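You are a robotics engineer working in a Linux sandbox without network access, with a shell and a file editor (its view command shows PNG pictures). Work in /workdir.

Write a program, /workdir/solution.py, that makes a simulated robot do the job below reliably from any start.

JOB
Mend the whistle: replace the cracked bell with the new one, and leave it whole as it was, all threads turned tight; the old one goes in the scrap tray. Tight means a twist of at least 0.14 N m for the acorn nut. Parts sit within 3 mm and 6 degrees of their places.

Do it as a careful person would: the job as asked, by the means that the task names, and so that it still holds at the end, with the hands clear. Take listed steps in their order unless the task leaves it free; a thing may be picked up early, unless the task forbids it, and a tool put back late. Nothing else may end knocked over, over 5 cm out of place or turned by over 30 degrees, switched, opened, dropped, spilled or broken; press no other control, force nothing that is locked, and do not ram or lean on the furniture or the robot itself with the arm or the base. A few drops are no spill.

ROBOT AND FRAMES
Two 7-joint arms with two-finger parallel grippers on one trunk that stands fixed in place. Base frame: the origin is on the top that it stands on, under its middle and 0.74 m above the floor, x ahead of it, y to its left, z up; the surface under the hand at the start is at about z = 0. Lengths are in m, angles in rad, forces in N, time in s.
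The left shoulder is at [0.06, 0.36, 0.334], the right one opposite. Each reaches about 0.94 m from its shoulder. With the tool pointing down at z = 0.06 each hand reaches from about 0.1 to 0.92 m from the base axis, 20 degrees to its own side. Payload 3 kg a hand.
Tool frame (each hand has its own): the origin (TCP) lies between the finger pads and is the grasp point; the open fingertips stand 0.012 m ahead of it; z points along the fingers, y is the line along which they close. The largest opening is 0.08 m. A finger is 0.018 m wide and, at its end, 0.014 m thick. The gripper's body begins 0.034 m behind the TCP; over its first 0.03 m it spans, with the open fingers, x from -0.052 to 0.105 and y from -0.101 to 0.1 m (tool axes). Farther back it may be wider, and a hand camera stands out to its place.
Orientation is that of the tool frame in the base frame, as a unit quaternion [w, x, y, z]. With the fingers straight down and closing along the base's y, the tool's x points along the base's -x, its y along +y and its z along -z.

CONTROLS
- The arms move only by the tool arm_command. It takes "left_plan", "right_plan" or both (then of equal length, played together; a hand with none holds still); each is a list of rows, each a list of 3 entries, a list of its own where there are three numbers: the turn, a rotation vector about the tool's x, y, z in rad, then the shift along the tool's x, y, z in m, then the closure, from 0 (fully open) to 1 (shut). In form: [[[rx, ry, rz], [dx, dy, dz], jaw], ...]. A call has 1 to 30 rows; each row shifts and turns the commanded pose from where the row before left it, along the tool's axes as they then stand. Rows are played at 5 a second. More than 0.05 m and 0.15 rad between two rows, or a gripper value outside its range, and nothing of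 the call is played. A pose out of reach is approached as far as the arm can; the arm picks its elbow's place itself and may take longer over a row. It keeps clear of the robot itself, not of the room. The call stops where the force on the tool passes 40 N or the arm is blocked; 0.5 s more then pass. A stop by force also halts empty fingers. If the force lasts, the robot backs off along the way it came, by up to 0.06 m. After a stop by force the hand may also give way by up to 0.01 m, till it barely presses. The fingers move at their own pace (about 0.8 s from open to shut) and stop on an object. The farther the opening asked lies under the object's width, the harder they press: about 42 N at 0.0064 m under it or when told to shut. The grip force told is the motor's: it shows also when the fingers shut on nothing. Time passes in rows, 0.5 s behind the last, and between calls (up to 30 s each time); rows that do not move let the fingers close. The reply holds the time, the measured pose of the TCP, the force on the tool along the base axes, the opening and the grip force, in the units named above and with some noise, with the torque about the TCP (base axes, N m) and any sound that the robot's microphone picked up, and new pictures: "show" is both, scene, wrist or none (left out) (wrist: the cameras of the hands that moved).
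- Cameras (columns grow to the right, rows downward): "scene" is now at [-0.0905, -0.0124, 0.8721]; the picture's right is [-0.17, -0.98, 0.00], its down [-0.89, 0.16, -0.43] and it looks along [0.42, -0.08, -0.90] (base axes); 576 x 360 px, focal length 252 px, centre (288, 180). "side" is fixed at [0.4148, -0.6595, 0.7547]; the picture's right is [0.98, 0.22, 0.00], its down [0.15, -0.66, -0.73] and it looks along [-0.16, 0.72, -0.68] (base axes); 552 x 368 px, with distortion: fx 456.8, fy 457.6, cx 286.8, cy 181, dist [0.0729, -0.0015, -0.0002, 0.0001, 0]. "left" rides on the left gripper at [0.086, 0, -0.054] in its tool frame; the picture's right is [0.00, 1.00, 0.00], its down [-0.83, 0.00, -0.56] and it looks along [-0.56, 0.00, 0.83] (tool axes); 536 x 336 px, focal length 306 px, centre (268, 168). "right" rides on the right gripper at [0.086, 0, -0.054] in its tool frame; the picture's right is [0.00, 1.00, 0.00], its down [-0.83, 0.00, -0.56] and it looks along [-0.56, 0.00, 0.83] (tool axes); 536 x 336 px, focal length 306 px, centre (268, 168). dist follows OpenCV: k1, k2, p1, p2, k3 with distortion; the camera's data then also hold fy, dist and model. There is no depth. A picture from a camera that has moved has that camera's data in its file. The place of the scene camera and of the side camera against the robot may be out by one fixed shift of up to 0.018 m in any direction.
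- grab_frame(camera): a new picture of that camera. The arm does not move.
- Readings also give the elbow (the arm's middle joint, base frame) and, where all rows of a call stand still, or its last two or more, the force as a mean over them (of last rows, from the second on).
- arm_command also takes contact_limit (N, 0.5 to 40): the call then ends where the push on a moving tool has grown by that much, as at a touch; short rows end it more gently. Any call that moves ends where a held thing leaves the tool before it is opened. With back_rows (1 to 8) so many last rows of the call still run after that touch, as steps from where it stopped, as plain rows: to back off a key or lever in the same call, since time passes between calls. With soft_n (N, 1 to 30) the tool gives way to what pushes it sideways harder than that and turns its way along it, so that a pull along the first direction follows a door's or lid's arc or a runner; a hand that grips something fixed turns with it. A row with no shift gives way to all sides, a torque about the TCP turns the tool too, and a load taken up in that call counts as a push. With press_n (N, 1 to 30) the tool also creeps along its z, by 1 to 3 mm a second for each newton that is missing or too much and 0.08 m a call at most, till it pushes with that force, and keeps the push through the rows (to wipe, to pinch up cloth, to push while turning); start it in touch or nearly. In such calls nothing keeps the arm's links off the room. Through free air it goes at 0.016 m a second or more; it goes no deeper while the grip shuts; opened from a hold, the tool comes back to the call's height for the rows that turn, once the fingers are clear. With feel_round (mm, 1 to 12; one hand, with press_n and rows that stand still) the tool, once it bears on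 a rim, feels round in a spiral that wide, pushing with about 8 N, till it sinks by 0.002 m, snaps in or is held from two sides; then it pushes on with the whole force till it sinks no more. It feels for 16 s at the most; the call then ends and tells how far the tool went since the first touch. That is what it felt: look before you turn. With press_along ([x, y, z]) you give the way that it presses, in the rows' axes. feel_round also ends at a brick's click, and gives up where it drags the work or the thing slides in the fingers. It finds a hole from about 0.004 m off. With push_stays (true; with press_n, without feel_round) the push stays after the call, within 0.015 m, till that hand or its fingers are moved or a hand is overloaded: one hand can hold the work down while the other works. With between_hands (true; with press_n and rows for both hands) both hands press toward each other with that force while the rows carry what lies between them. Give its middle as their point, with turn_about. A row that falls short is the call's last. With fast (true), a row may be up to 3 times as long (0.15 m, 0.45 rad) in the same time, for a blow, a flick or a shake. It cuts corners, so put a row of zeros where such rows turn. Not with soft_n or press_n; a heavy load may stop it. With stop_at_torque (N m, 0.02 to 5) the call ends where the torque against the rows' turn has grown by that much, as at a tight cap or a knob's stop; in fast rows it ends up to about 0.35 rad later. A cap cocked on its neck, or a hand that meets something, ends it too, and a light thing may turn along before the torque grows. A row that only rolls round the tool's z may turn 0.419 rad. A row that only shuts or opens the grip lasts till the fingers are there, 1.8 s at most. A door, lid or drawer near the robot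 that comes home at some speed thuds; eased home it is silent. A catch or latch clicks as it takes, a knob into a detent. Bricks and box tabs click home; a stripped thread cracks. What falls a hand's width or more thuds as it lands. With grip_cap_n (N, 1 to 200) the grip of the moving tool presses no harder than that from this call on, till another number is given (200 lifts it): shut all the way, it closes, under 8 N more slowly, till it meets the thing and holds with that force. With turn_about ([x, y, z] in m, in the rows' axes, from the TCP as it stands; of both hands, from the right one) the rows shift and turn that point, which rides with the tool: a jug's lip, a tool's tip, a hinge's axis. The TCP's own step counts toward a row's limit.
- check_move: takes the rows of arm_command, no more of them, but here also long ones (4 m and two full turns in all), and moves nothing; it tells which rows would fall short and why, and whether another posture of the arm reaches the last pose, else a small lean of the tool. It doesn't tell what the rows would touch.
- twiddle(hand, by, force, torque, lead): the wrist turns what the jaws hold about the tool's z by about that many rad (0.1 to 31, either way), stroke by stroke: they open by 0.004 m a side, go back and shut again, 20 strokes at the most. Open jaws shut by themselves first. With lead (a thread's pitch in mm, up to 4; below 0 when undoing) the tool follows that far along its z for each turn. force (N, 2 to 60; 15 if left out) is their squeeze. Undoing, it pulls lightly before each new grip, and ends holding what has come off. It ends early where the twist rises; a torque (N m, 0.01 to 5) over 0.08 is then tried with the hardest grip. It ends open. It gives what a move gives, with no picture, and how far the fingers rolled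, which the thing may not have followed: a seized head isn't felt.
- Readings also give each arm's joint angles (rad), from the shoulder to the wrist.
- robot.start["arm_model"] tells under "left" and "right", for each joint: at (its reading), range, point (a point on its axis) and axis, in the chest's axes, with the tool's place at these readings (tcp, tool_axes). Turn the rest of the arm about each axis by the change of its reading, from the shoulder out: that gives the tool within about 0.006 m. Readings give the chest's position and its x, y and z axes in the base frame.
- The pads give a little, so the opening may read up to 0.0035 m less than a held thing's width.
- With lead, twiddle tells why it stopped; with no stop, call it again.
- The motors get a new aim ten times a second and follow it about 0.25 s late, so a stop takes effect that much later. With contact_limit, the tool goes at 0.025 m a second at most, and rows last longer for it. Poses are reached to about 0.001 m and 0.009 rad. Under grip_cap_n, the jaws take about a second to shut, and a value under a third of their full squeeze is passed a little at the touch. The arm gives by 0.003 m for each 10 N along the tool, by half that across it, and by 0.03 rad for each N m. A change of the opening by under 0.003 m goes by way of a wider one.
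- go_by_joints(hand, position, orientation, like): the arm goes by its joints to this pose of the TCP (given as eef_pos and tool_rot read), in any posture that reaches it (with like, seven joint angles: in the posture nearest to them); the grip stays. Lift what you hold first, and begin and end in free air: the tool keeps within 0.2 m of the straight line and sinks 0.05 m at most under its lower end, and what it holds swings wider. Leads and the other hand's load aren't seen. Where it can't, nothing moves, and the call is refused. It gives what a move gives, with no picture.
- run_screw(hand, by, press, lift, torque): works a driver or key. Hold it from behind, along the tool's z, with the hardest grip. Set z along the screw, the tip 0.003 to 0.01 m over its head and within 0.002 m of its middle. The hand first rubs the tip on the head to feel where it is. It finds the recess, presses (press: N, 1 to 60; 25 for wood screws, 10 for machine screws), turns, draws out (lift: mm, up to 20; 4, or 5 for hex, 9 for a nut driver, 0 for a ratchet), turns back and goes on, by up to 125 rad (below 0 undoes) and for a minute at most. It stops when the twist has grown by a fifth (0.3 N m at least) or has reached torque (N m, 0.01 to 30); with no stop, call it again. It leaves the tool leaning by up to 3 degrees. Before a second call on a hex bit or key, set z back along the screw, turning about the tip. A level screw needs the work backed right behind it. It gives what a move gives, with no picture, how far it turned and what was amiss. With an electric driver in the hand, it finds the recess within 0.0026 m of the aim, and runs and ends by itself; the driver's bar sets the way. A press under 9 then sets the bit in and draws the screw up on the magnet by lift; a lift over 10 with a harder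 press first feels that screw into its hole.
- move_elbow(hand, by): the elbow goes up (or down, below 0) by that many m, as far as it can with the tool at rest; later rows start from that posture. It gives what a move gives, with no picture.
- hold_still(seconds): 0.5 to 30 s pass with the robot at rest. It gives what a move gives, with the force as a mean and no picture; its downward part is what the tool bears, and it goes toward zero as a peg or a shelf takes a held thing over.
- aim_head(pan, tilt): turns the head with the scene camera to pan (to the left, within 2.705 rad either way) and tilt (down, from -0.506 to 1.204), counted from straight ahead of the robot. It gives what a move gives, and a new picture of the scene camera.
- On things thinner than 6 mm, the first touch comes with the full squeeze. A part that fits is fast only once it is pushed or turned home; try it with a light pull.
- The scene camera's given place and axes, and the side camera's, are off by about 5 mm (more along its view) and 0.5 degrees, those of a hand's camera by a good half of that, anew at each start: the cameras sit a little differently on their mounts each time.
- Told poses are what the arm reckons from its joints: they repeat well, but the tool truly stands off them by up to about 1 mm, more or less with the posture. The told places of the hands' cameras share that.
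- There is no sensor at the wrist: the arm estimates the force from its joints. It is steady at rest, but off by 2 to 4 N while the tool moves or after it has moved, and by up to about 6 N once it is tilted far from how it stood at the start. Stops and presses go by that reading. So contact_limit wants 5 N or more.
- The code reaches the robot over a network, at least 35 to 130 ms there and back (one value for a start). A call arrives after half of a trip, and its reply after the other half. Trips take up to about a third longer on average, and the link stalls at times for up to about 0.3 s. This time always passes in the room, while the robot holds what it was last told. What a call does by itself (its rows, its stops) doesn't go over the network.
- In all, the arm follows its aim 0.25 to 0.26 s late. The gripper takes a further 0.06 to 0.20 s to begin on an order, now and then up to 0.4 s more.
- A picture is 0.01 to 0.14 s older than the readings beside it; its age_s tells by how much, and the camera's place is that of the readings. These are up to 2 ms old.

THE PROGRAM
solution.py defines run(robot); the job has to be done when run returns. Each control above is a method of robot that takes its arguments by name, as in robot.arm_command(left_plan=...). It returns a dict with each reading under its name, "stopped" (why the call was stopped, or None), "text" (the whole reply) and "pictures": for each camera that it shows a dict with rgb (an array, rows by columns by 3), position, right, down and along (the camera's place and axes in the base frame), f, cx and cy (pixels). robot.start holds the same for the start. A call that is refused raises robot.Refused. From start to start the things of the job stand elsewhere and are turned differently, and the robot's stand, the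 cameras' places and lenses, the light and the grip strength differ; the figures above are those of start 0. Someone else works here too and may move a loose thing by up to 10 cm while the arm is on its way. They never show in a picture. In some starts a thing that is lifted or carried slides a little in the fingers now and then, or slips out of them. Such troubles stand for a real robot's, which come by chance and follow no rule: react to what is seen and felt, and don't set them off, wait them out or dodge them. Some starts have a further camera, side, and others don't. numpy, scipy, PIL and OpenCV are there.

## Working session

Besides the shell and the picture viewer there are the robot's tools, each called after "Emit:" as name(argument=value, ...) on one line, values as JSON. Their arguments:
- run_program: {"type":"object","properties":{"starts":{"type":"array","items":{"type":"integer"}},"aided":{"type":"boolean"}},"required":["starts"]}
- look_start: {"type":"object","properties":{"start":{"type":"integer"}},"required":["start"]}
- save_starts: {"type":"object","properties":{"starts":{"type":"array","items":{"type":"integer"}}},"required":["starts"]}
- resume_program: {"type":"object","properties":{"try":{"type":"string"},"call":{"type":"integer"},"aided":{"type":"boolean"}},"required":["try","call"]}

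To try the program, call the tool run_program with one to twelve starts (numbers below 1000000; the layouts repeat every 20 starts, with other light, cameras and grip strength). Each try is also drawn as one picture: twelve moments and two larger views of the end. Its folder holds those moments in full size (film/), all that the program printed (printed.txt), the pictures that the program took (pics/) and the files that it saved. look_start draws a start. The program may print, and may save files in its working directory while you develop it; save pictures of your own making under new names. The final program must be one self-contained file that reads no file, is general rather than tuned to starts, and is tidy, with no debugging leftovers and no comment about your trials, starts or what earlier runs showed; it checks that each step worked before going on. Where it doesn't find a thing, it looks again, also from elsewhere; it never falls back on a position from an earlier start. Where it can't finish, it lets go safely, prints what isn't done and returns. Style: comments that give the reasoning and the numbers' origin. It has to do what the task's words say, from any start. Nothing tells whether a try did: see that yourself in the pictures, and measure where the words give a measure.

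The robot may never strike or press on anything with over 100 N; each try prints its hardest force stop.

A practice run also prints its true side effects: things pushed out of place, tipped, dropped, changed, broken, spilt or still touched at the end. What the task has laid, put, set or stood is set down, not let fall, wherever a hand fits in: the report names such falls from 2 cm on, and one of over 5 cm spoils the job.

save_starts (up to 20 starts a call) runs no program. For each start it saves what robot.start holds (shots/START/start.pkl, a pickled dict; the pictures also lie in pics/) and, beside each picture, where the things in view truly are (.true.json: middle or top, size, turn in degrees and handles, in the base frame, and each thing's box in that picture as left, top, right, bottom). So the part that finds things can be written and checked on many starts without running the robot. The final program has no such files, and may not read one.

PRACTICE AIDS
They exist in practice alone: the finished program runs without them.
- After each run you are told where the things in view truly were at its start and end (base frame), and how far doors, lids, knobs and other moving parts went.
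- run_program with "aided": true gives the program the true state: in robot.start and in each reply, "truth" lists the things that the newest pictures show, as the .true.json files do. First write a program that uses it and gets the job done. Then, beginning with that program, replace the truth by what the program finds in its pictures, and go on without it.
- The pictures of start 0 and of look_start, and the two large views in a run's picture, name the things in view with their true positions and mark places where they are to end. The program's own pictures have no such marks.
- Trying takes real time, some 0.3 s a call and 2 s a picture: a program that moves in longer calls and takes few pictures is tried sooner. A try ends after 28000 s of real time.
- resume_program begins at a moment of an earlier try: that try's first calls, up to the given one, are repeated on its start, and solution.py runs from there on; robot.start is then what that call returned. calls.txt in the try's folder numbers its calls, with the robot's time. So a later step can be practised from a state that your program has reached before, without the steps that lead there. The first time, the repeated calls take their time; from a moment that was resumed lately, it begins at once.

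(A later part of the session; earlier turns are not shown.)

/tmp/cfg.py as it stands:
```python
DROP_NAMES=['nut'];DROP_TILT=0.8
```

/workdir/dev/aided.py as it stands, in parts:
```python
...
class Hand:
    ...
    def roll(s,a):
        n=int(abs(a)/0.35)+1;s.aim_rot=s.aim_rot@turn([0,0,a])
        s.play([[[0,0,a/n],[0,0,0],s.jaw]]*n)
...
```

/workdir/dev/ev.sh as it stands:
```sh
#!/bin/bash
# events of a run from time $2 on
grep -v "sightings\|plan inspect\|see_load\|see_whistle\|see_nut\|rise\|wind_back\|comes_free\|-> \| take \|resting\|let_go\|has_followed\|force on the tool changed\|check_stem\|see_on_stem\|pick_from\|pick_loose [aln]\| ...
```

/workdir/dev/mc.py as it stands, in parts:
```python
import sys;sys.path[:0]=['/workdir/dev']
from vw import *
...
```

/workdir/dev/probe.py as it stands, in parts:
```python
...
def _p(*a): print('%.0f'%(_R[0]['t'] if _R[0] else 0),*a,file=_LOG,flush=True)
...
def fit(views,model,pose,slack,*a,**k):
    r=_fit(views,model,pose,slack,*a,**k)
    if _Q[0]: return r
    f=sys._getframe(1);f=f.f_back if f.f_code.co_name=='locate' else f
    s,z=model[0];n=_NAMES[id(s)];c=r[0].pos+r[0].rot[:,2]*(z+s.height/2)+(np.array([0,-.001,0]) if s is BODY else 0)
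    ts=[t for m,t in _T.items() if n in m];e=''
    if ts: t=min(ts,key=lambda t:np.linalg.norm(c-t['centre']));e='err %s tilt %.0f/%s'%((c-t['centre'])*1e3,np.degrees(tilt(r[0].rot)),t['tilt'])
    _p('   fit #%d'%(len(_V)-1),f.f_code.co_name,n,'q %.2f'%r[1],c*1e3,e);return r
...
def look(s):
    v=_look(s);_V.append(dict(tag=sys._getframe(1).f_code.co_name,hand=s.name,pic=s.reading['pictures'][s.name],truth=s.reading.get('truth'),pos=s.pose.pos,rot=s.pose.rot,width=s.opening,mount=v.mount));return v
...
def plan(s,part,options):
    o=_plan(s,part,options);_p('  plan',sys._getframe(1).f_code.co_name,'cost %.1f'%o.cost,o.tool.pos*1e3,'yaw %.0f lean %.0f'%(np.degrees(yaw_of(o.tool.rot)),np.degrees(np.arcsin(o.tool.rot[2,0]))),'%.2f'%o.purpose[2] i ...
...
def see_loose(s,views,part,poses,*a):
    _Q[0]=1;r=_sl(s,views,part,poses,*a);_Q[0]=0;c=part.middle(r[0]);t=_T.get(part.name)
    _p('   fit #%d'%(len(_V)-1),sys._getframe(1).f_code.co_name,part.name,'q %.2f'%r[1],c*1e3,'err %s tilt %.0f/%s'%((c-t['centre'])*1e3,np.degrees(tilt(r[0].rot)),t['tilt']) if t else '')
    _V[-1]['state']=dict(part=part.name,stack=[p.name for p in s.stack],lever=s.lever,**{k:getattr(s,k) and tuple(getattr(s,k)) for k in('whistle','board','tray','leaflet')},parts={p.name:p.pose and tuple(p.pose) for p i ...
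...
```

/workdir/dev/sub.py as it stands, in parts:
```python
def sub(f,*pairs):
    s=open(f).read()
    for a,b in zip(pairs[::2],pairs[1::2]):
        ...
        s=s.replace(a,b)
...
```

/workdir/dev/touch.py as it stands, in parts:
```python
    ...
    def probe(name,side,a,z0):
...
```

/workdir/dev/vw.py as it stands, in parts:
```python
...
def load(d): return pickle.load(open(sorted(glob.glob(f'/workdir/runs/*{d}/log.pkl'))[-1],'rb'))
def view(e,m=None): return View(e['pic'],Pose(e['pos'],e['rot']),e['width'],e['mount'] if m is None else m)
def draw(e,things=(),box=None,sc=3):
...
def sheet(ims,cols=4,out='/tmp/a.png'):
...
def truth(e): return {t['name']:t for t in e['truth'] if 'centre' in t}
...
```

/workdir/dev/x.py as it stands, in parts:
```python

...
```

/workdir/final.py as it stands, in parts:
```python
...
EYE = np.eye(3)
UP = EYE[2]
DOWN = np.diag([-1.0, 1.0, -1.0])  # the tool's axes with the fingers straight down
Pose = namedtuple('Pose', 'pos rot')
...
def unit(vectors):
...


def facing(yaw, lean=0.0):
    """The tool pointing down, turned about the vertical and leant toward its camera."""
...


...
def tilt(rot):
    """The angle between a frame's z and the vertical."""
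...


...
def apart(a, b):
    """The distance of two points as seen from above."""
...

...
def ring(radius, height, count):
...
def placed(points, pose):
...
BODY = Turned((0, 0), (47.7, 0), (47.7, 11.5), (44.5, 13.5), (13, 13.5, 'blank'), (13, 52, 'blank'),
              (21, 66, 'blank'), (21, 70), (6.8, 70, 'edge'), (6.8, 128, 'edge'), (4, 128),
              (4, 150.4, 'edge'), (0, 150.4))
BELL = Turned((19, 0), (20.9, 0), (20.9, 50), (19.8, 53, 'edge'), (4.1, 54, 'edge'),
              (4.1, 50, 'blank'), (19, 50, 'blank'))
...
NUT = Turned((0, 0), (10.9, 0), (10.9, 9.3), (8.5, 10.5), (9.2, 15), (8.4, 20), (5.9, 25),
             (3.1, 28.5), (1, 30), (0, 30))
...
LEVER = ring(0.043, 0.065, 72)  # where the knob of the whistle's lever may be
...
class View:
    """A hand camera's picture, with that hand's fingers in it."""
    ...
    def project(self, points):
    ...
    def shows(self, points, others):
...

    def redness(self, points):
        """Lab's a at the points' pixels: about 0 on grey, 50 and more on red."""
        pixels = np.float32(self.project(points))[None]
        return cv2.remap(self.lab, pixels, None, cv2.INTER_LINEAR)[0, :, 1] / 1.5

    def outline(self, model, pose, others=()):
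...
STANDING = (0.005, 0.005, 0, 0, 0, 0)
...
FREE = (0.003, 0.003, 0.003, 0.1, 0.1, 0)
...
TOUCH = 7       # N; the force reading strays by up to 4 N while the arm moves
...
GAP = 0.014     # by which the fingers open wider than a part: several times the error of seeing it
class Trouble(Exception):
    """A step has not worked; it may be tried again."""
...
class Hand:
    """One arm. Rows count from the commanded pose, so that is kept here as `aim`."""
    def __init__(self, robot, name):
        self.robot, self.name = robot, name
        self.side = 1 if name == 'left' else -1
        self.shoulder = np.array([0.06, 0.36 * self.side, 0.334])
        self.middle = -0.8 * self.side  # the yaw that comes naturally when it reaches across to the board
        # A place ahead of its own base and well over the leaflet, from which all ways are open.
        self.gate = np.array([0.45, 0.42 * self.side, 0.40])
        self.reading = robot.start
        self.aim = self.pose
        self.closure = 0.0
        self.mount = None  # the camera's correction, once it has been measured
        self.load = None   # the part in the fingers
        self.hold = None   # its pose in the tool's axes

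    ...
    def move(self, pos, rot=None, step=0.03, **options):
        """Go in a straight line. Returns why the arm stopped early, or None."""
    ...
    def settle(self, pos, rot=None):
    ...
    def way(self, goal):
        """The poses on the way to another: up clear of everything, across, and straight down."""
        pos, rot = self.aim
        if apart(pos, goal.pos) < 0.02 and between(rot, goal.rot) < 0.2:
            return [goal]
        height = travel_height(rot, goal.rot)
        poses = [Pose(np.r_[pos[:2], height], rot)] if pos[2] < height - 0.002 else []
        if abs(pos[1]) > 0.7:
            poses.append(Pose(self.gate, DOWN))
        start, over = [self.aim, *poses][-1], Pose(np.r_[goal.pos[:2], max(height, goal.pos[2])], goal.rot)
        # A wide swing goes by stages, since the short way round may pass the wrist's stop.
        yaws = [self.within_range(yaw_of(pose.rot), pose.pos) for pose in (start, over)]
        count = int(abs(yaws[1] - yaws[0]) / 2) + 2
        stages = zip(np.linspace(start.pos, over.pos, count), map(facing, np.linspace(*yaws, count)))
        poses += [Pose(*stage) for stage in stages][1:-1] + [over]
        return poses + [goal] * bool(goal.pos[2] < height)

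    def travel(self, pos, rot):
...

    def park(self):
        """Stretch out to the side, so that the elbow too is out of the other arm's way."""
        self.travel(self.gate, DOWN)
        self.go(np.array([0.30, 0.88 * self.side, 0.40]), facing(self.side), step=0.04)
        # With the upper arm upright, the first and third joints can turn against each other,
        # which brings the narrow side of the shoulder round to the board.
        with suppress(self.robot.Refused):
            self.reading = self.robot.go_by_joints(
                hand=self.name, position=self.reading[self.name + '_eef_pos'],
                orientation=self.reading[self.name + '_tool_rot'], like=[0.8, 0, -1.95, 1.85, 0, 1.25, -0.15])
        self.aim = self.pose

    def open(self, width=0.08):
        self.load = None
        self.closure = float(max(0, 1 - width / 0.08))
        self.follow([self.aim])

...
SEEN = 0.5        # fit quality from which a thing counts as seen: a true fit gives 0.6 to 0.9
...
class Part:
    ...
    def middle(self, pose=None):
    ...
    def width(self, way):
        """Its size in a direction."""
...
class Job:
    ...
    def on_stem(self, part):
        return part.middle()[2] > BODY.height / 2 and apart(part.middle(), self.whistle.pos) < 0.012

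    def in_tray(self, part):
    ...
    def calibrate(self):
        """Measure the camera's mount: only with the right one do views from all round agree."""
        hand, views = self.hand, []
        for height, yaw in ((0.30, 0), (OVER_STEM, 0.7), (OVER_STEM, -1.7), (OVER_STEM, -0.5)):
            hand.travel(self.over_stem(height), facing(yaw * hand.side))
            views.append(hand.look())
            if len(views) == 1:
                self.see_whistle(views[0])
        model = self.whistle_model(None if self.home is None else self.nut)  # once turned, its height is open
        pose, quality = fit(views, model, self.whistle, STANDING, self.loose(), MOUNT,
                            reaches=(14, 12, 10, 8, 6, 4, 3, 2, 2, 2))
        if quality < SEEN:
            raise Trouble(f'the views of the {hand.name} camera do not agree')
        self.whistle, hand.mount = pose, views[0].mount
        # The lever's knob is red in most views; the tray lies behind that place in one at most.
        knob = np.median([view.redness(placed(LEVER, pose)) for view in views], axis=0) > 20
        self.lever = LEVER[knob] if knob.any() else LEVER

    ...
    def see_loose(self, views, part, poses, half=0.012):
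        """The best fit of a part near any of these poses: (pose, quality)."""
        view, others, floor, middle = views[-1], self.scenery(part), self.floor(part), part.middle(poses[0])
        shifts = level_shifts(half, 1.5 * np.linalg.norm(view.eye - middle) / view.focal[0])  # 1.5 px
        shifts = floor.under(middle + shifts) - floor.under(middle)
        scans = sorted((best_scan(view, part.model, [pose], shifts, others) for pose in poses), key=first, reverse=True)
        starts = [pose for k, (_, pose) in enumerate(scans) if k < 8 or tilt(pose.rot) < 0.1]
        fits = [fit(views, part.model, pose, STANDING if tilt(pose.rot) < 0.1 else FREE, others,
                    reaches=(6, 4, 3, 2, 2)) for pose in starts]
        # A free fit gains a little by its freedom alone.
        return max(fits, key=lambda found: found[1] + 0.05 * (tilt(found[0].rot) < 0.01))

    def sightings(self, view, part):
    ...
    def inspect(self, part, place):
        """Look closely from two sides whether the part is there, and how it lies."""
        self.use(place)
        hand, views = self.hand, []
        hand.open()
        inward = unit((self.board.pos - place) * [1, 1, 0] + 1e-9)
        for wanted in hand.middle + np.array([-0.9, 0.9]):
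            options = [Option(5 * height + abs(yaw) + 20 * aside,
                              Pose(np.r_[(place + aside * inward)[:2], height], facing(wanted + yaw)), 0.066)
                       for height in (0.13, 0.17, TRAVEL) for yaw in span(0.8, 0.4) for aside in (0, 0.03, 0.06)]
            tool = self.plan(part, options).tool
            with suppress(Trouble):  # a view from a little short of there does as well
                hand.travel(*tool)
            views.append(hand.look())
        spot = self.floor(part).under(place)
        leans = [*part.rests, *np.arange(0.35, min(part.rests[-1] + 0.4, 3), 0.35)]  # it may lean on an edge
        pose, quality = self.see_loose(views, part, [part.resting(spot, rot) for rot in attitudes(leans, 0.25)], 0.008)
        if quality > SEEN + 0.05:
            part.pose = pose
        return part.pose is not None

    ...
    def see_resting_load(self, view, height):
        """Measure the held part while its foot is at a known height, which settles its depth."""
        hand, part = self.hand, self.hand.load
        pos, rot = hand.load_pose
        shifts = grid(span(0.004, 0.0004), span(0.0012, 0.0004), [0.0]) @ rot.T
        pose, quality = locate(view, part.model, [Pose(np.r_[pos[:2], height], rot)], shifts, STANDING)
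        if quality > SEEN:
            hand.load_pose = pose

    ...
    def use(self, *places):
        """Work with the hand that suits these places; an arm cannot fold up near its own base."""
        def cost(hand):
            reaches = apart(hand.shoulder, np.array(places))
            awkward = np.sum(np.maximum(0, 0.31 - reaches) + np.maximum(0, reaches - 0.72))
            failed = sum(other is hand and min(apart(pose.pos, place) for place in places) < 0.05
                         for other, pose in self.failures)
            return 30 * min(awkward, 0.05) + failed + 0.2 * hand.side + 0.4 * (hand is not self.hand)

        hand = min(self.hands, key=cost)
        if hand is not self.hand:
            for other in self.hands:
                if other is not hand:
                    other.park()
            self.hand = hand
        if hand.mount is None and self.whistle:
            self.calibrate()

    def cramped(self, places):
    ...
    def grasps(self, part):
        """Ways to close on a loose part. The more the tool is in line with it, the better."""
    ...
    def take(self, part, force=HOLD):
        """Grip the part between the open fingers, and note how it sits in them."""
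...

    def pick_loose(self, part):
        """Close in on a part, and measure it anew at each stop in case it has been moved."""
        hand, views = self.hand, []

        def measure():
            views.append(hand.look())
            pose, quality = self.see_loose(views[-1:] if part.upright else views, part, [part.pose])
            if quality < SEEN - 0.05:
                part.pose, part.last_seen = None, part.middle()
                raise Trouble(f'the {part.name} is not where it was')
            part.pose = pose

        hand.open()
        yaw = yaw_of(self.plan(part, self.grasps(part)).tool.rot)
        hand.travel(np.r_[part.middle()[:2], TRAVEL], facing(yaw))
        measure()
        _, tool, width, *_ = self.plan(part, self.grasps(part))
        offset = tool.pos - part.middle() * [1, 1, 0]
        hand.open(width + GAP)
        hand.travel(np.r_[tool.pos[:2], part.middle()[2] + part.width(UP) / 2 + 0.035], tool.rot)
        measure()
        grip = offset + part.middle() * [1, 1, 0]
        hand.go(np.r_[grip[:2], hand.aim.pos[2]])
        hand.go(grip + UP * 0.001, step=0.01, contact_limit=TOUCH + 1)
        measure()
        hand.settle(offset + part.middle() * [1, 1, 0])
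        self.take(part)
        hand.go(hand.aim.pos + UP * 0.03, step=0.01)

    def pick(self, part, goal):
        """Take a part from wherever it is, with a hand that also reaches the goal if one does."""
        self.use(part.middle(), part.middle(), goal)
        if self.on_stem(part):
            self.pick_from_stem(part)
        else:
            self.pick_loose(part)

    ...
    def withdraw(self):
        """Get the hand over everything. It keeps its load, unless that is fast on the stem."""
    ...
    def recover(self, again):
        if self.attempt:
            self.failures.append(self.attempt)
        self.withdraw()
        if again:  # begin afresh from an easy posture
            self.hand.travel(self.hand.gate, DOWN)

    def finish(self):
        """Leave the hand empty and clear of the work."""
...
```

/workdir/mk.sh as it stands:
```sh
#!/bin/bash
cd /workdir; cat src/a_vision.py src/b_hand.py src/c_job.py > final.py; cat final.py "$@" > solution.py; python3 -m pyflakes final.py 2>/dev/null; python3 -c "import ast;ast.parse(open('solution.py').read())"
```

Emit:
resume_program(try="039_start7", call=350)

```text
start 7: the program crashed; ended at 509 s after 10 calls; force stops 0; side effects: none; picture: runs/040_start7/film.png
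truly, at the start (base frame, m): new bell middle [0.312, 0.233, 0.036], turned -141.0 degrees; lock collar middle [0.26, 0.07, 0.147], turned -90.0 degrees; acorn nut middle [0.26, 0.07, 0.167], turned -90.0 degrees; cracked bell middle [0.26, 0.07, 0.116], turned -90.0 degrees; scrap tray top [0.25, -0.08, 0.013], turned 90.0 degrees; leaflet middle [0.465, -0.009, 0.133], turned -90.0 degrees; whistle body middle [0.26, 0.069, 0.085], turned -90.0 degrees; scrap tray middle [0.25, -0.08, 0.023], turned -90.0 degrees
truly, at the end (base frame, m): new bell middle [0.312, 0.233, 0.036], turned -141.0 degrees; lock collar middle [0.26, 0.072, 0.148], turned -89.0 degrees; acorn nut middle [0.174, 0.04, 0.019], turned 159.0 degrees; cracked bell middle [0.26, 0.072, 0.116], turned -89.0 degrees; scrap tray top [0.25, -0.08, 0.013], turned 90.0 degrees; whistle body middle [0.26, 0.071, 0.085], turned -89.0 degrees; whistle board middle [0.25, 0.07, 0.005], turned -90.0 degrees; scrap tray middle [0.25, -0.08, 0.023], turned -90.0 degrees; leaflet middle [0.465, -0.009, 0.133], turned -90.0 degrees
[0.21 0.08 0.26] -86.02771533935832 [2.862, 1.716, -2.033, 2.745, 1.194, 1.887, -1.408] [0.756, -0.115, -1.847, 1.85, -0.112, 1.26, -0.059] [-0.2249, 0.201, 0.3249] [0.0719, -0.4582, 0.645]
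-2.4 0.13 2 left hand would fall short: row 1, 2 (row 1: the arm would meet the robot's body; short by 0.056 m and 0.89 rad; another posture of the arm reaches the last pose)
-2.4 0.245 2 left hand would fall short: row 1, 2 (row 1: the arm would meet the robot's body; short by 0.056 m and 0.89 rad; another posture of the arm reaches the last pose)
-1.2 0.13 2 left hand would fall short: row 1, 2 (row 1: joint 1, 2 at its end (1 is at the shoulder); short by 0.058 m and 0.314 rad; another posture of the arm reaches the last pose)
-1.2 0.245 2 left hand would fall short: row 1, 2 (row 1: joint 1, 2 at its end (1 is at the shoulder); short by 0.058 m and 0.314 rad; another posture of the arm reaches the last pose)
-0.7 0.13 2 left hand would fall short: row 1, 2 (row 1: the arm would meet the robot's body; short by 0.057 m and 0.785 rad; another posture of the arm reaches the last pose)
-0.7 0.245 2 left hand would fall short: row 1, 2 (row 1: the arm would meet the robot's body; short by 0.057 m and 0.785 rad; another posture of the arm reaches the last pose)
0.1 0.13 2 left hand would fall short: row 1, 2 (row 1: the arm would meet the robot's body; short by 0.057 m and 1.571 rad; another posture of the arm reaches the last pose)
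0.1 0.245 2 left hand would fall short: row 1, 2 (row 1: the arm would meet the robot's body; short by 0.057 m and 1.571 rad; another posture of the arm reaches the last pose)
0.7 0.13 3 left hand would fall short: row 1, 2, 3 (row 1: the arm would meet the robot's body; short by 0.028 m and 1.065 rad; another posture of the arm reaches the last pose)
0.7 0.245 3 left hand would fall short: row 1, 2, 3 (row 1: the arm would meet the robot's body; short by 0.028 m and 1.065 rad; another posture of the arm reaches the last pose)
Traceback (most recent call last):
  File "solution.py", line 1536, in run
    for s in ('left','right'): print(s,[(j['range']) for j in r['arm_model'][s]['joints']] if 'arm_model' in r else '')
                                                              ~~~~~~~~~~~~~~~~~^^^^^^^^^^
KeyError: 'joints'
```

```bash
cd /workdir && cat dev/sub.py && cat > /tmp/e.py <<'E'
import sys;sys.path.insert(0,'/workdir/dev')
from sub import *
sub(A,'''    def redness(self, points):
        """Lab's a at the points' pixels: about 0 on grey, 50 and more on red."""
        pixels = np.float32(self.project(points))[None]
        return cv2.remap(self.lab, pixels, None, cv2.INTER_LINEAR)[0, :, 1] / 1.5
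''','''    def colours(self, points):
        """Lightness (0 to 100) and redness (0 on grey, 50 and more on red) at the points' pixels."""
        pixels = np.float32(self.project(points))[None]
        lightness, redness, _ = cv2.remap(self.lab, pixels, None, cv2.INTER_LINEAR)[0].T
        return lightness, redness / 1.5

    def crown_evidence(self, pose, others):
        """Above 0 if a bell's top is at the end where the pose has it, below 0 if at the other.

        Both ends have the same outline, but only the top shows a dark hole amid bright brass.
        """
        evidence = 0
        for height, sign in ((BELL.height, 1), (0, -1)):
            hole, brass = (placed(ring(radius, height, 12), pose) for radius in (0.001, 0.009))
            if sign * unit(self.eye - hole[0]) @ pose.rot[:, 2] > 0.25 and self.shows(brass, others).all():
                dark, bright = self.colours(hole)[0].min(), np.quantile(self.colours(brass)[0], 0.2)
                evidence += sign * (1 if dark < 0.6 * bright else -1)
        return evidence
''')
sub(C,'view.redness(placed(LEVER, pose))','view.colours(placed(LEVER, pose))[1]',
'''        return part.middle()[2] > BODY.height / 2 and apart(part.middle(), self.whistle.pos) < 0.012
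''','''        middle = part.middle()
        return part in self.stack or middle[2] > BODY.height / 2 and apart(middle, self.whistle.pos) < 0.012
''',
'''        starts = [pose for k, (_, pose) in enumerate(scans) if k < 8 or tilt(pose.rot) < 0.1]
        fits = [fit(views, part.model, pose, STANDING if tilt(pose.rot) < 0.1 else FREE, others,
                    reaches=(6, 4, 3, 2, 2)) for pose in starts]
        # A free fit gains a little by its freedom alone.
        return max(fits, key=lambda found: found[1] + 0.05 * (tilt(found[0].rot) < 0.01))
''','''
        def on_end(pose):
            return abs(pose.rot[2, 2]) > 0.995

        def refined(pose):
            return fit(views, part.model, pose, STANDING if on_end(pose) else FREE, others, reaches=(6, 4, 3, 2, 2))

        # A free fit gains a little by its freedom alone.
        pose, quality = max((refined(pose) for k, (_, pose) in enumerate(scans) if k < 8 or on_end(pose)),
                            key=lambda found: found[1] + 0.05 * on_end(found[0]))
        if part.shape is BELL and len(poses) > 1 and sum(view.crown_evidence(pose, others) for view in views) < 0:
            return refined(Pose(pose.pos + pose.rot[:, 2] * BELL.height, pose.rot @ DOWN))
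        return pose, quality
''',
'''                if other is not hand:
                    other.park()
            self.hand = hand
''','''                if other is not hand:
                    other.park()
            if self.hand:
                hand.go_to_gate()
            self.hand = hand
''',
'''            self.hand.travel(self.hand.gate, DOWN)

    def finish''','''            self.hand.go_to_gate()

    def finish''',
'''            self.withdraw()
            hand.travel(hand.gate, DOWN)
''','''            self.withdraw()
            hand.go_to_gate()
''')
sub(B,'''    def park(self):
        """Stretch out to the side, so that the elbow too is out of the other arm's way."""
        self.travel(self.gate, DOWN)
        self.go(np.array([0.30, 0.88 * self.side, 0.40]), facing(self.side), step=0.04)
        # With the upper arm upright, the first and third joints can turn against each other,
        # which brings the narrow side of the shoulder round to the board.
        with suppress(self.robot.Refused):
            self.reading = self.robot.go_by_joints(
                hand=self.name, position=self.reading[self.name + '_eef_pos'],
                orientation=self.reading[self.name + '_tool_rot'], like=[0.8, 0, -1.95, 1.85, 0, 1.25, -0.15])
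        self.aim = self.pose
''','''    def take_posture(self, pos, rot, joints):
        """Go by the joints to the posture nearest to these angles. Both arms read alike when mirrored."""
        with suppress(self.robot.Refused):
            quaternion = np.roll(Rotation.from_matrix(rot).as_quat(), 1)
            self.reading = self.robot.go_by_joints(hand=self.name, position=pos.tolist(),
                                                   orientation=quaternion.tolist(), like=joints)
        self.aim = self.pose

    def go_to_gate(self):
        """Go there and set the elbow upright: over many rows it drifts, and can get the arm stuck."""
        if abs(self.aim.pos[1]) < 0.7:
            with suppress(Trouble):
                self.travel(self.gate, DOWN)
        self.move(np.r_[self.aim.pos[:2], self.gate[2]])
        self.take_posture(self.gate, DOWN, [-0.15, -0.35, 0, 2.25, 0, 1.25, -0.15])

    def park(self):
        """Stretch out to the side, so that the elbow too is out of the other arm's way."""
        self.go_to_gate()
        self.go(np.array([0.30, 0.88 * self.side, 0.40]), facing(self.side), step=0.04)
        # With the upper arm upright, the first and third joints can turn against each other,
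        # which brings the narrow side of the shoulder round to the board.
        self.take_posture(*self.aim, [0.8, 0, -1.95, 1.85, 0, 1.25, -0.15])
''','''        if abs(pos[1]) > 0.7:
            poses.append(Pose(self.gate, DOWN))
''','')
E
python3 /tmp/e.py
cat >> dev/probe.py <<'E'
_go=Hand.go
def go(s,*a,**k):
    try: return _go(s,*a,**k)
    except Trouble as t:
        _p('  ! go',sys._getframe(1).f_code.co_name,s.name,s.pose.pos*1e3,'to',a[0]*1e3,s.reading[s.name+'_joint angles'],s.reading['text'].split('\n')[0][:150]);raise
Hand.go=go
_tp=Hand.take_posture
def take_posture(s,*a):
    b=s.reading[s.name+'_joint angles'];_tp(s,*a);_p('   posture',s.name,np.array(b),np.array(s.reading[s.name+'_joint angles']))
Hand.take_posture=take_posture
_ce=View.crown_evidence
def crown_evidence(s,pose,others):
    r=_ce(s,pose,others)
    if sys._getframe(4).f_code.co_name!='sightings':
        _p('   crown',r,[('%.2f %.0f/%.0f'%(g*unit(s.eye-pose.pos-pose.rot[:,2]*h)@pose.rot[:,2],s.colours(placed(ring(.001,h,12),pose))[0].min(),np.quantile(s.colours(placed(ring(.009,h,12),pose))[0],.2))) for h,g in((BELL.height,1),(0,-1))])
    return r
View.crown_evidence=crown_evidence
E
sed -i 's/|see_frame"/|see_frame\\|posture"/' dev/ev.sh; cat dev/ev.sh | tail -1 | cut -c150-330;  ./mk.sh dev/probe.py /tmp/cfg.py dev/x.py
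```

```text
def sub(f,*pairs):
    s=open(f).read()
    for a,b in zip(pairs[::2],pairs[1::2]):
        assert s.count(a)==1,(s.count(a),a)
        s=s.replace(a,b)
    open(f,'w').write(s)
A,B,C=('/workdir/src/'+n for n in('a_vision.py','b_hand.py','c_job.py'))
he tool changed\|check_stem\|see_on_stem\|pick_from\|pick_loose [aln]\|measure\|see_frame\|posture" /workdir/runs/$1/dbg.txt | sed 's/   */ /g' | cut -c1-125 | awk -v t=${2:-0} '$1>
```

```bash
cd /workdir && cat > /tmp/e.py <<'E'
import sys;sys.path.insert(0,'/workdir/dev')
from sub import *
sub(B,'''        if abs(self.aim.pos[1]) < 0.7:
            with suppress(Trouble):
                self.travel(self.gate, DOWN)
''','''        with suppress(Trouble):
            self.travel(self.gate, DOWN)
''')
E
python3 /tmp/e.py; ./mk.sh dev/probe.py /tmp/cfg.py dev/x.py
```

```text
(no output)
```

Emit:
run_program(starts=[1,7,12], aided=true)

```text
start 1: the program ran to its end; ended at 1332 s after 844 calls; force stops 0; side effects: none; picture: runs/041_start1/film.png
truly, at the start (base frame, m): new bell middle [0.323, 0.314, 0.036], turned 28.0 degrees; lock collar middle [0.36, 0.12, 0.147], turned -90.0 degrees; acorn nut middle [0.36, 0.12, 0.167], turned -90.0 degrees; cracked bell middle [0.36, 0.12, 0.116], turned -90.0 degrees; scrap tray top [0.35, -0.03, 0.013], turned 90.0 degrees; leaflet middle [0.587, 0.097, 0.133], turned -94.0 degrees; scrap tray middle [0.35, -0.03, 0.023], turned -90.0 degrees; whistle body middle [0.36, 0.119, 0.085], turned -90.0 degrees; whistle board middle [0.35, 0.12, 0.005], turned -90.0 degrees
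truly, at the end (base frame, m): new bell middle [0.36, 0.122, 0.116], turned 47.0 degrees; lock collar middle [0.36, 0.122, 0.147], turned 167.0 degrees; acorn nut middle [0.359, 0.122, 0.167], turned -20.0 degrees; cracked bell middle [0.349, -0.032, 0.04], turned -110.0 degrees; scrap tray top [0.35, -0.029, 0.013], turned 90.0 degrees
Trouble: test drop of the acorn nut.
Trouble: the acorn nut is not where it was.
Trouble: the acorn nut has swung in the fingers.
The whistle is mended.

start 7: the program ran to its end; ended at 1951 s after 1388 calls; force stops 8, the hardest at 42 N; side effects: pressed on wally- with the arm or base; picture: runs/041_start7/film.png
truly, at the start (base frame, m): new bell middle [0.312, 0.233, 0.036], turned -141.0 degrees; lock collar middle [0.26, 0.07, 0.147], turned -90.0 degrees; acorn nut middle [0.26, 0.07, 0.167], turned -90.0 degrees; cracked bell middle [0.26, 0.07, 0.116], turned -90.0 degrees; scrap tray top [0.25, -0.08, 0.013], turned 90.0 degrees; leaflet middle [0.465, -0.009, 0.133], turned -90.0 degrees; whistle body middle [0.26, 0.069, 0.085], turned -90.0 degrees; scrap tray middle [0.25, -0.08, 0.023], turned -90.0 degrees
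truly, at the end (base frame, m): new bell middle [0.259, 0.071, 0.116], turned -168.0 degrees; lock collar middle [0.259, 0.07, 0.147], turned 112.0 degrees; acorn nut middle [0.259, 0.071, 0.167], turned 21.0 degrees; cracked bell middle [0.25, -0.079, 0.04], turned -115.0 degrees; scrap tray top [0.25, -0.08, 0.013], turned 90.0 degrees
Trouble: test drop of the acorn nut.
Trouble: the left hand has no way to handle the acorn nut there.
Trouble: the acorn nut was not found.
Trouble: the acorn nut is not where it was put.
Trouble: the acorn nut is not where it was.
Trouble: the left hand has no way to handle the acorn nut there.
Trouble: the right hand stopped 75 mm short of its aim.
Trouble: the left hand has no way to handle the acorn nut there.
The whistle is mended.

start 12: the program ran to its end; ended at 3229 s after 1818 calls; force stops 6, the hardest at 40 N; side effects: pressed on wally- with the arm or base; picture: runs/041_start12/film.png
truly, at the start (base frame, m): new bell middle [0.341, 0.152, 0.036], turned 153.0 degrees; lock collar middle [0.26, 0.02, 0.147], turned -90.0 degrees; acorn nut middle [0.26, 0.02, 0.167], turned -90.0 degrees; cracked bell middle [0.26, 0.02, 0.116], turned -90.0 degrees; scrap tray top [0.25, -0.13, 0.013], turned 90.0 degrees; leaflet middle [0.511, -0.028, 0.133], turned -89.0 degrees; scrap tray middle [0.25, -0.13, 0.023], turned -90.0 degrees; whistle body middle [0.26, 0.019, 0.085], turned -90.0 degrees
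truly, at the end (base frame, m): new bell middle [0.26, 0.019, 0.116], turned 127.0 degrees; lock collar middle [0.26, 0.019, 0.147], turned -76.0 degrees; acorn nut middle [0.26, 0.019, 0.167], turned -51.0 degrees; cracked bell middle [0.25, -0.127, 0.04], turned 68.0 degrees; scrap tray top [0.251, -0.129, 0.013], turned 90.0 degrees
Trouble: test drop of the acorn nut.
Trouble: the right hand stopped 40 mm short of its aim.
Trouble: the acorn nut is not where it was.
Trouble: the acorn nut was not found.
Trouble: the right hand has no way to handle the cracked bell there.
Trouble: the acorn nut is not where it was.
Trouble: the acorn nut was not found.
Trouble: the acorn nut was not found.
Trouble: the acorn nut was not found.
The whistle is mended.
```

```bash
cd /workdir && for s in 7 12; do grep "stop \[" runs/041_start$s/dbg.txt | grep -v "changed" | sed 's/   */ /g' | cut -c1-150 | head -4; grep posture runs/041_start$s/dbg.txt | head -8| sed 's/   */ /g'; done; grep -n go_by runs/041_start7/calls.txt | head -12 | tr '\n' ';'; grep "! go" runs/041*/dbg.txt | sed 's/   */ /g' | cut -c1-330
```

```text
328 stop [275.6 97.5 244.8] ['heard: thud'] F [-0.5, -0.8, 1.4]
1459 stop [260.4 70. 131.7] stopped in row 29 (right hand): the force on the tool change [] F [-1.1, 0.2, 0.9]
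1602 stop [ 438.7 -387.2 428.6] stopped in row 2 (right hand): the arm was blocked (hand on [] F [-0.8, -1.8, 2.1]
1603 stop [ 438.8 -386.8 425.2] stopped in row 1 (right hand): the arm was blocked; the comm [] F [0.1, -1.5, 2.5]
2 posture left [ 0. -0.5 -0.2 2.4 -0.1 1.3 -0.1] [-0.1 -0.5 -0. 2.4 -0. 1.2 -0.1]
6 posture left [-0.6 0. -0.6 1.8 0. 1.3 -0.2] [ 0.8 -0.1 -1.9 1.8 -0.1 1.3 -0. ]
339 posture right [-0. -0.5 -0.1 2.4 -0.1 1.3 -0.1] [-0.1 -0.5 -0. 2.4 -0. 1.3 -0.1]
343 posture right [-0.6 0. -0.6 1.8 0. 1.3 -0.2] [ 0.8 -0.1 -1.9 1.8 -0.1 1.3 -0. ]
351 posture left [ 1.8 1. -2.2 2.4 0.7 1.5 -0.8] [ 1.6 0.7 -1.7 2.1 0.1 1.6 -1.1]
396 posture left [ 2.1 0.7 -2.4 2.4 0.5 1.4 -0.6] [ 1.7 0. -1.5 2. -0.4 2.2 -0.3]
404 posture left [ 0.7 -0.9 -1.4 1.8 -0.9 1.6 0.5] [ 0.8 -0.1 -1.9 1.8 -0.1 1.3 -0.1]
410 posture right [ 1.8 1. -2.2 2.4 0.7 1.5 -0.8] [ 1.5 0.5 -1.8 2.1 -0. 1.8 -0.5]
337 stop [259.9 25.7 244.5] ['heard: thud'] F [-1.3, -0.2, 3.8]
1476 stop [261.8 19. 152.9] stopped in row 23 (right hand): the force on the tool change [] F [0.1, -2.5, -2.1]
1484 stop [261.1 18.8 131.9] stopped in row 10 (right hand): the force on the tool change [] F [-0.5, -0.7, 1.1]
1532 stop [261.3 19.5 155.8] stopped in row 11 (right hand): the force on the tool change [] F [-0.9, -0.3, 5.4]
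3 posture left [-0. -0.5 -0.1 2.4 -0.1 1.2 -0.1] [-0.1 -0.5 -0. 2.4 -0. 1.2 -0.1]
7 posture left [-0.6 0. -0.6 1.8 0. 1.3 -0.2] [ 0.8 -0.1 -1.8 1.8 -0.1 1.3 -0.1]
348 posture right [ 0. -0.5 -0.1 2.4 -0.1 1.2 -0.1] [-0.2 -0.5 0. 2.4 0. 1.2 -0.2]
352 posture right [-0.6 0. -0.5 1.8 0. 1.3 -0.2] [ 0.8 -0.1 -1.8 1.8 -0.1 1.3 -0. ]
360 posture left [ 1.8 1. -2.2 2.4 0.7 1.5 -0.8] [ 1.6 0.7 -1.8 2.1 -0. 1.6 -0.9]
407 posture left [ 2.2 0.7 -2.5 2.4 0.4 1.3 -0.5] [-0.1 -0.5 -0. 2.4 0. 1.3 -0.2]
416 posture left [-0.6 0. -0.6 1.9 0. 1.3 -0.2] [ 0.7 -0.1 -1.8 1.9 -0.1 1.3 -0.1]
424 posture right [ 1.8 1. -2.2 2.3 0.7 1.5 -0.8] [-0.2 -0.5 0. 2.4 0. 1.2 -0.2]
3:3 3.2 s go_by_joints;5:5 9.5 s go_by_joints;274:274 340.0 s go_by_joints;276:276 346.2 s go_by_joints;279:279 353.0 s go_by_joints;306:306 400.2 s go_by_joints;308:308 405.5 s go_by_joints;311:311 414.5 s go_by_joints;364:364 515.0 s go_by_joints;367:367 522.1 s go_by_joints;370:370 530.2 s go_by_joints;412:412 560.4 s go_by_joints;runs/041_start12/dbg.txt:502 ! go set_down right [337. 152.1 147.7] to [336.4 152.2 107.8] [2.318, 0.791, -1.127, 2.246, -0.723, 0.384, 2.077] t: 502.5
runs/041_start7/dbg.txt:1589 ! go travel right [227.6 4.1 290.9] to [176.1 55.2 273.2] [2.855, 1.257, -1.995, 2.499, 1.087, 1.585, -1.382] t: 1588.7
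runs/041_start7/dbg.txt:1602 ! go travel right [ 438.7 -387.2 428.6] to [ 450. -420. 400.] [1.682, 0.417, -1.646, 1.948, -0.332, 2.028, -1.021] t: 1602.3
```

View /workdir/runs/041_start7/film.png

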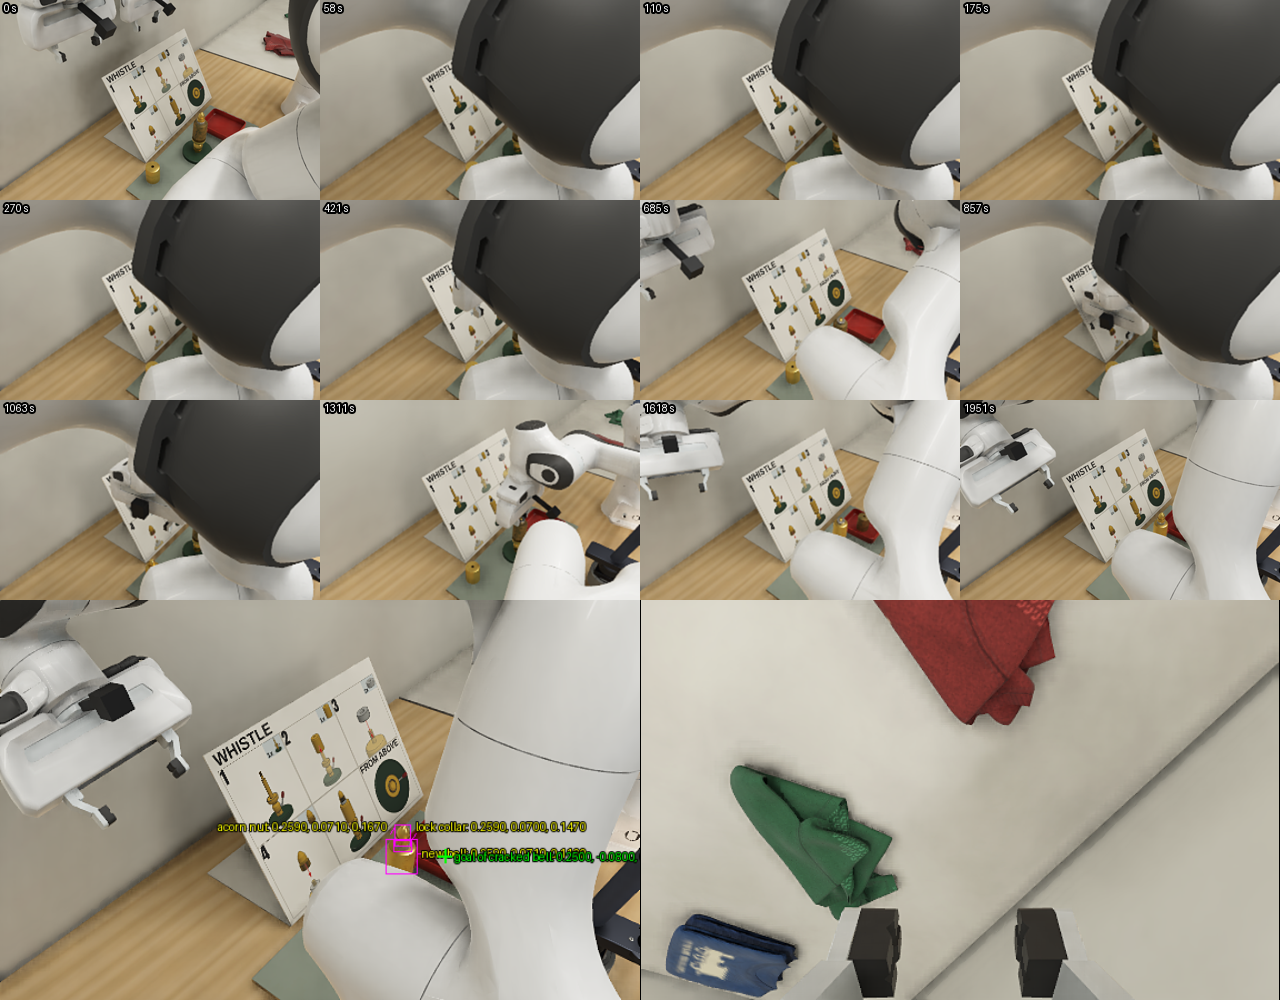

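```bash
cd /workdir && cat > /tmp/e.py <<'E'
import sys;sys.path.insert(0,'/workdir/dev')
from sub import *
s=open(B).read();a=s.index('    def take_posture');b=s.index('    def open(self')
s=s[:a]+'''    def raise_elbow(self):
        """Over many rows the elbow can drift to the side, till the shoulder's joints are at their ends."""
        with suppress(self.robot.Refused):
            self.reading = self.robot.move_elbow(hand=self.name, by=0.3)
        self.aim = self.pose

    def go_to_gate(self):
        self.raise_elbow()
        self.travel(self.gate, DOWN)

    def park(self):
        """Stretch out to the side, so that the elbow too is out of the other arm's way."""
        self.go_to_gate()
        self.go(np.array([0.30, 0.88 * self.side, 0.40]), facing(self.side), step=0.04)

'''+s[b:]
open(B,'w').write(s)
sub(B,'np.array([0.45, 0.42 * self.side, 0.40])','np.array([0.43, 0.42 * self.side, 0.40])')
sub('/workdir/dev/probe.py','''_tp=Hand.take_posture
def take_posture(s,*a):''','''_tp=Hand.raise_elbow
def take_posture(s,*a):''','Hand.take_posture=take_posture','Hand.raise_elbow=take_posture',"np.array(s.reading[s.name+'_joint angles']))","np.array(s.reading[s.name+'_joint angles']),s.reading['text'].split('\\n')[0][:100])")
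E
python3 /tmp/e.py; ./mk.sh dev/probe.py /tmp/cfg.py dev/x.py; dev/ev.sh 041_start12 500 200 | grep -v "hold\|^[0-9]* inspect\|crown\|^[0-9]* set_down\|recover" | awk '!/fit #/ || /tilt 0\/0|q 0.[5-9]/'| cut -c1-105 | sed -n 1,60p
```

```text
502 ! go set_down right [337. 152.1 147.7] to [336.4 152.2 107.8] [2.318, 0.791, -1.127, 2.246, -0.723, 0
502 ! set_down the right hand stopped 40 mm short of its aim
502 ! put_away the right hand stopped 40 mm short of its aim
510 plan set_down cost 1.9 [341.8 157.4 77.8] yaw -92 lean -56 0.15 0
592 fit #49 inspect acorn nut q 0.56 [343. 150.7 78. ] err [ 1. -1.3 0. ] tilt 0/0
592 put_away acorn nut left
595 plan pick_loose cost 0.0 [343. 150.7 76.2] yaw -23 lean 0 0
600 ! pick_loose the acorn nut is not where it was
600 ! put_away the acorn nut is not where it was
605 find acorn nut left
636 fit #53 inspect acorn nut q 0.00 [265.9 -15.4 37.5] err [ -76.1 -167.4 -40.5] tilt 0/0
658 fit #55 inspect acorn nut q 0.54 [342.9 150.9 78. ] err [ 0.9 -1.1 0. ] tilt 0/0
678 fit #57 inspect acorn nut q 0.32 [269.1 -15.2 37.5] err [ -72.9 -167.2 -40.5] tilt 0/0
763 fit #62 inspect acorn nut q 0.15 [ 340.2 -191.3 24. ] err [ -1.8 -343.3 -54. ] tilt 0/0
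886 ! inspect the right hand has no way to handle the acorn nut there
959 fit #77 inspect acorn nut q 0.22 [273.4 18.4 157.3] err [ -68.6 -133.6 79.3] tilt 0/0
959 ! find the acorn nut was not found
971 find acorn nut left
1089 ! inspect the left hand has no way to handle the acorn nut there
1148 fit #86 inspect acorn nut q 0.14 [ 340.1 -191.9 24. ] err [ -1.9 -343.9 -54. ] tilt 0/0
1257 fit #93 inspect acorn nut q 0.67 [342.9 150.6 78. ] err [ 0.9 -1.4 0. ] tilt 0/0
1257 put_away acorn nut left
1280 plan pick_loose cost 0.0 [342.9 150.6 76.2] yaw 23 lean 0 0
1287 plan pick_loose cost 0.0 [343.1 152. 76.2] yaw 23 lean 0 0
1306 plan set_down cost 0.7 [265.5 124.4 22.2] yaw 46 lean 0 0.00 0
1329 fit #100 set_down acorn nut q 0.78 [265.6 124.8 24. ] err [ 1.6 -0.2 0. ] tilt 0/0
1329 put_away lock collar right
1350 plan set_down cost 1.4 [310.8 94.9 22. ] yaw 23 lean 0 0.00 0
1373 fit #105 set_down lock collar q 0.77 [311.9 94.7 13.5] err [ 0.9 -0.3 -0.5] tilt 0/0
1373 put_away cracked bell right
1398 ! set_down the right hand has no way to handle the cracked bell there
1398 ! put_away the right hand has no way to handle the cracked bell there
1405 plan set_down cost 0.6 [ 250.3 -127.5 55.6] yaw 138 lean -0 0.00 0
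1429 fit #111 set_down cracked bell q 0.81 [ 250. -126.8 40. ] err [1. 0.2 0. ] tilt 0/0
1429 put_on new bell right
1430 plan pick_loose cost 0.1 [341.7 152.2 52. ] yaw -11 lean 0 0
1441 plan pick_loose cost 0.0 [341.9 152.3 52. ] yaw 23 lean 0 0
1463 thread_on new bell right
1476 stop [261.8 19. 152.9] stopped in row 23 (right hand): the force on the tool change [] F [0.1, -2.5,
1484 stop [261.1 18.8 131.9] stopped in row 10 (right hand): the force on the tool change [] F [-0.5, -0.
1492 put_on lock collar right
1493 plan pick_loose cost 0.3 [311.9 94.7 22. ] yaw 23 lean 0 0
1497 plan pick_loose cost 0.3 [311.6 94.5 22. ] yaw 23 lean 0 0
1519 thread_on lock collar right
1532 stop [261.3 19.5 155.8] stopped in row 11 (right hand): the force on the tool change [] F [-0.9, -0.
1539 put_on acorn nut right
1540 plan pick_loose cost 0.0 [265.6 124.8 22.2] yaw 34 lean 0 0
1544 plan pick_loose cost 0.0 [264.6 124.3 22.2] yaw 34 lean 0 0
1556 ! pick_loose the acorn nut is not where it was
1556 ! put_on the acorn nut is not where it was
1565 find acorn nut right
1578 ! inspect the right hand has no way to handle the acorn nut there
1693 ! inspect the left hand has no way to handle the acorn nut there
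1725 fit #141 inspect acorn nut q 0.00 [272. -15.2 37.5] err [ 96. -129.2 13.5] tilt 0/0
1795 fit #147 inspect acorn nut q 0.00 [283.4 -1. 37.5] err [ 107.4 -115. 13.5] tilt 0/0
1845 fit #149 inspect acorn nut q 0.21 [360.5 -66.4 15. ] err [ 184.5 -180.4 -9. ] tilt 0/0
1959 ! find the acorn nut was not found
1973 find acorn nut left
2016 fit #160 inspect acorn nut q 0.33 [268.4 -15.1 37.5] err [ 92.4 -129.1 13.5] tilt 0/0
2040 ! inspect the right hand has no way to handle the acorn nut there
```

```bash
cd /workdir && grep "fit #\(49\|50\|55\|93\|94\|95\|96\) \(insp\|meas\)" runs/041_start12/dbg.txt | sed 's/   */ /g'; cat > /tmp/v.py <<'E'
import sys;sys.path.insert(0,'/workdir/dev')
from vw import *
L=load('041_start12');ims=[]
for k in (48,49,50,94,95,96):
    e=L[k];c=np.array(truth(e)['acorn nut']['centre']);v=view(e);p=v.project(c[None])[0].astype(int);r=50 if k not in(50,94) else 33
    if k==96:r=100
    b=(max(p[0]-r,0),max(p[1]-r,0),p[0]+r,p[1]+r)
    ims.append(draw(e,[],b,sc=130/r))
    ims.append(draw(e,[([(NUT,0)],Pose(c-UP*.015,EYE))],b,sc=130/r))
sheet(ims[::2]+ims[1::2],6)
E
python3 /tmp/v.py
```

```text
592 fit #49 inspect acorn nut q 0.56 [343. 150.7 78. ] err [ 1. -1.3 0. ] tilt 0/0
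600 fit #50 measure acorn nut q 0.33 [344.7 156.6 78. ] err [2.7 4.6 0. ] tilt 0/0
658 fit #55 inspect acorn nut q 0.54 [342.9 150.9 78. ] err [ 0.9 -1.1 0. ] tilt 0/0
1257 fit #93 inspect acorn nut q 0.67 [342.9 150.6 78. ] err [ 0.9 -1.4 0. ] tilt 0/0
1287 fit #94 measure acorn nut q 0.52 [343.1 152. 78. ] err [1.1 0. 0. ] tilt 0/0
1297 fit #95 measure acorn nut q 0.62 [343.3 152.2 78. ] err [1.3 0.2 0. ] tilt 0/0
1301 fit #96 measure acorn nut q 0.73 [343.4 152.2 78. ] err [1.4 0.2 0. ] tilt 0/0
```

View /tmp/a.png

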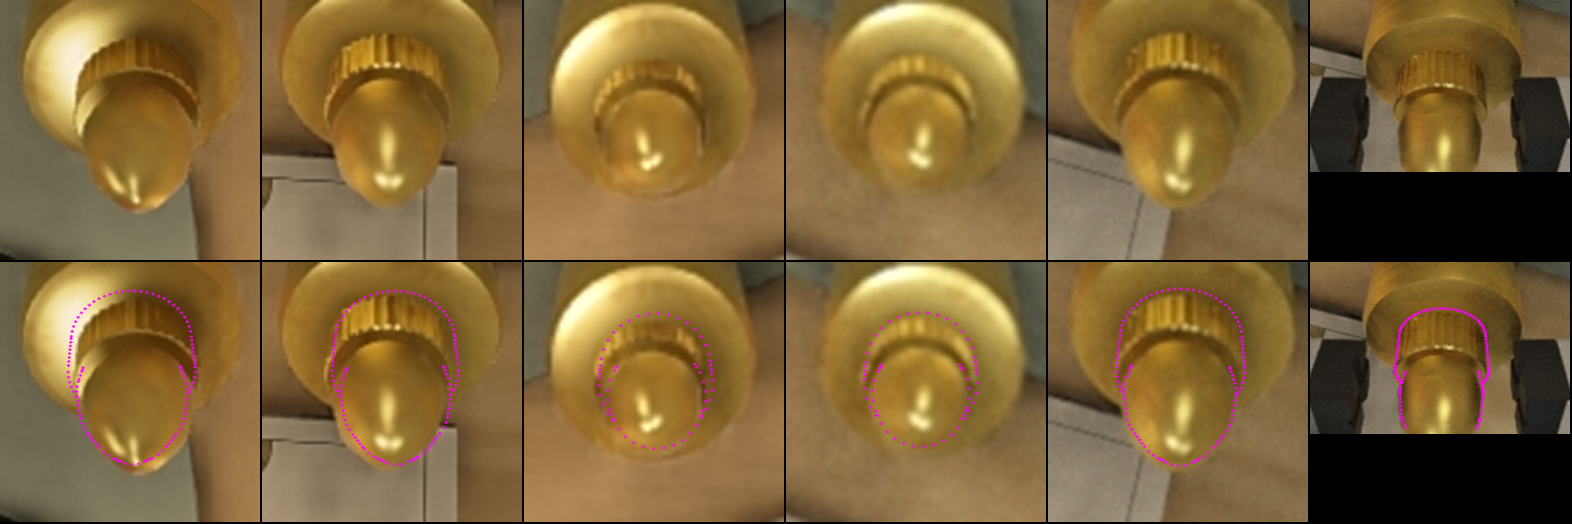

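```bash
cd /workdir && cat > /tmp/e.py <<'E'
import sys;sys.path.insert(0,'/workdir/dev')
from sub import *
s=open(C).read();a=s.index('    def pick_loose');b=s.index('    def pick(self')
s=s[:a]+'''    def pick_loose(self, part):
        """Close in on a part, and measure it anew at each stop in case it has been moved."""
        hand, views, planned = self.hand, [], part.middle()
        _, tool, width, *_ = self.plan(part, self.grasps(part))

        def measured_grip():
            views.append(hand.look())
            pose, quality = self.see_loose(views[-1:] if part.upright else views, part, [part.pose])
            part.pose, part.last_seen = pose if quality > SEEN - 0.05 else None, planned
            if part.pose is None or apart(part.middle(), planned) > 0.005:
                raise Trouble(f'the {part.name} is not where it was')
            return tool.pos + (part.middle() - planned) * [1, 1, 0]

        hand.open(width + GAP)
        hand.travel(np.r_[tool.pos[:2], planned[2] + part.width(UP) / 2 + 0.035], tool.rot)
        grip = measured_grip()
        hand.go(np.r_[grip[:2], hand.aim.pos[2]])
        hand.go(grip + UP * 0.001, step=0.01, contact_limit=TOUCH + 1)
        hand.settle(measured_grip())
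        self.take(part)
        hand.go(hand.aim.pos + UP * 0.03, step=0.01)

'''+s[b:]
open(C,'w').write(s)
sub(C,'''        if quality > SEEN + 0.05:
            part.pose = pose''','''        if quality > SEEN:
            part.pose = pose''')
E
python3 /tmp/e.py; ./mk.sh dev/probe.py /tmp/cfg.py dev/x.py
```

```text
(no output)
```

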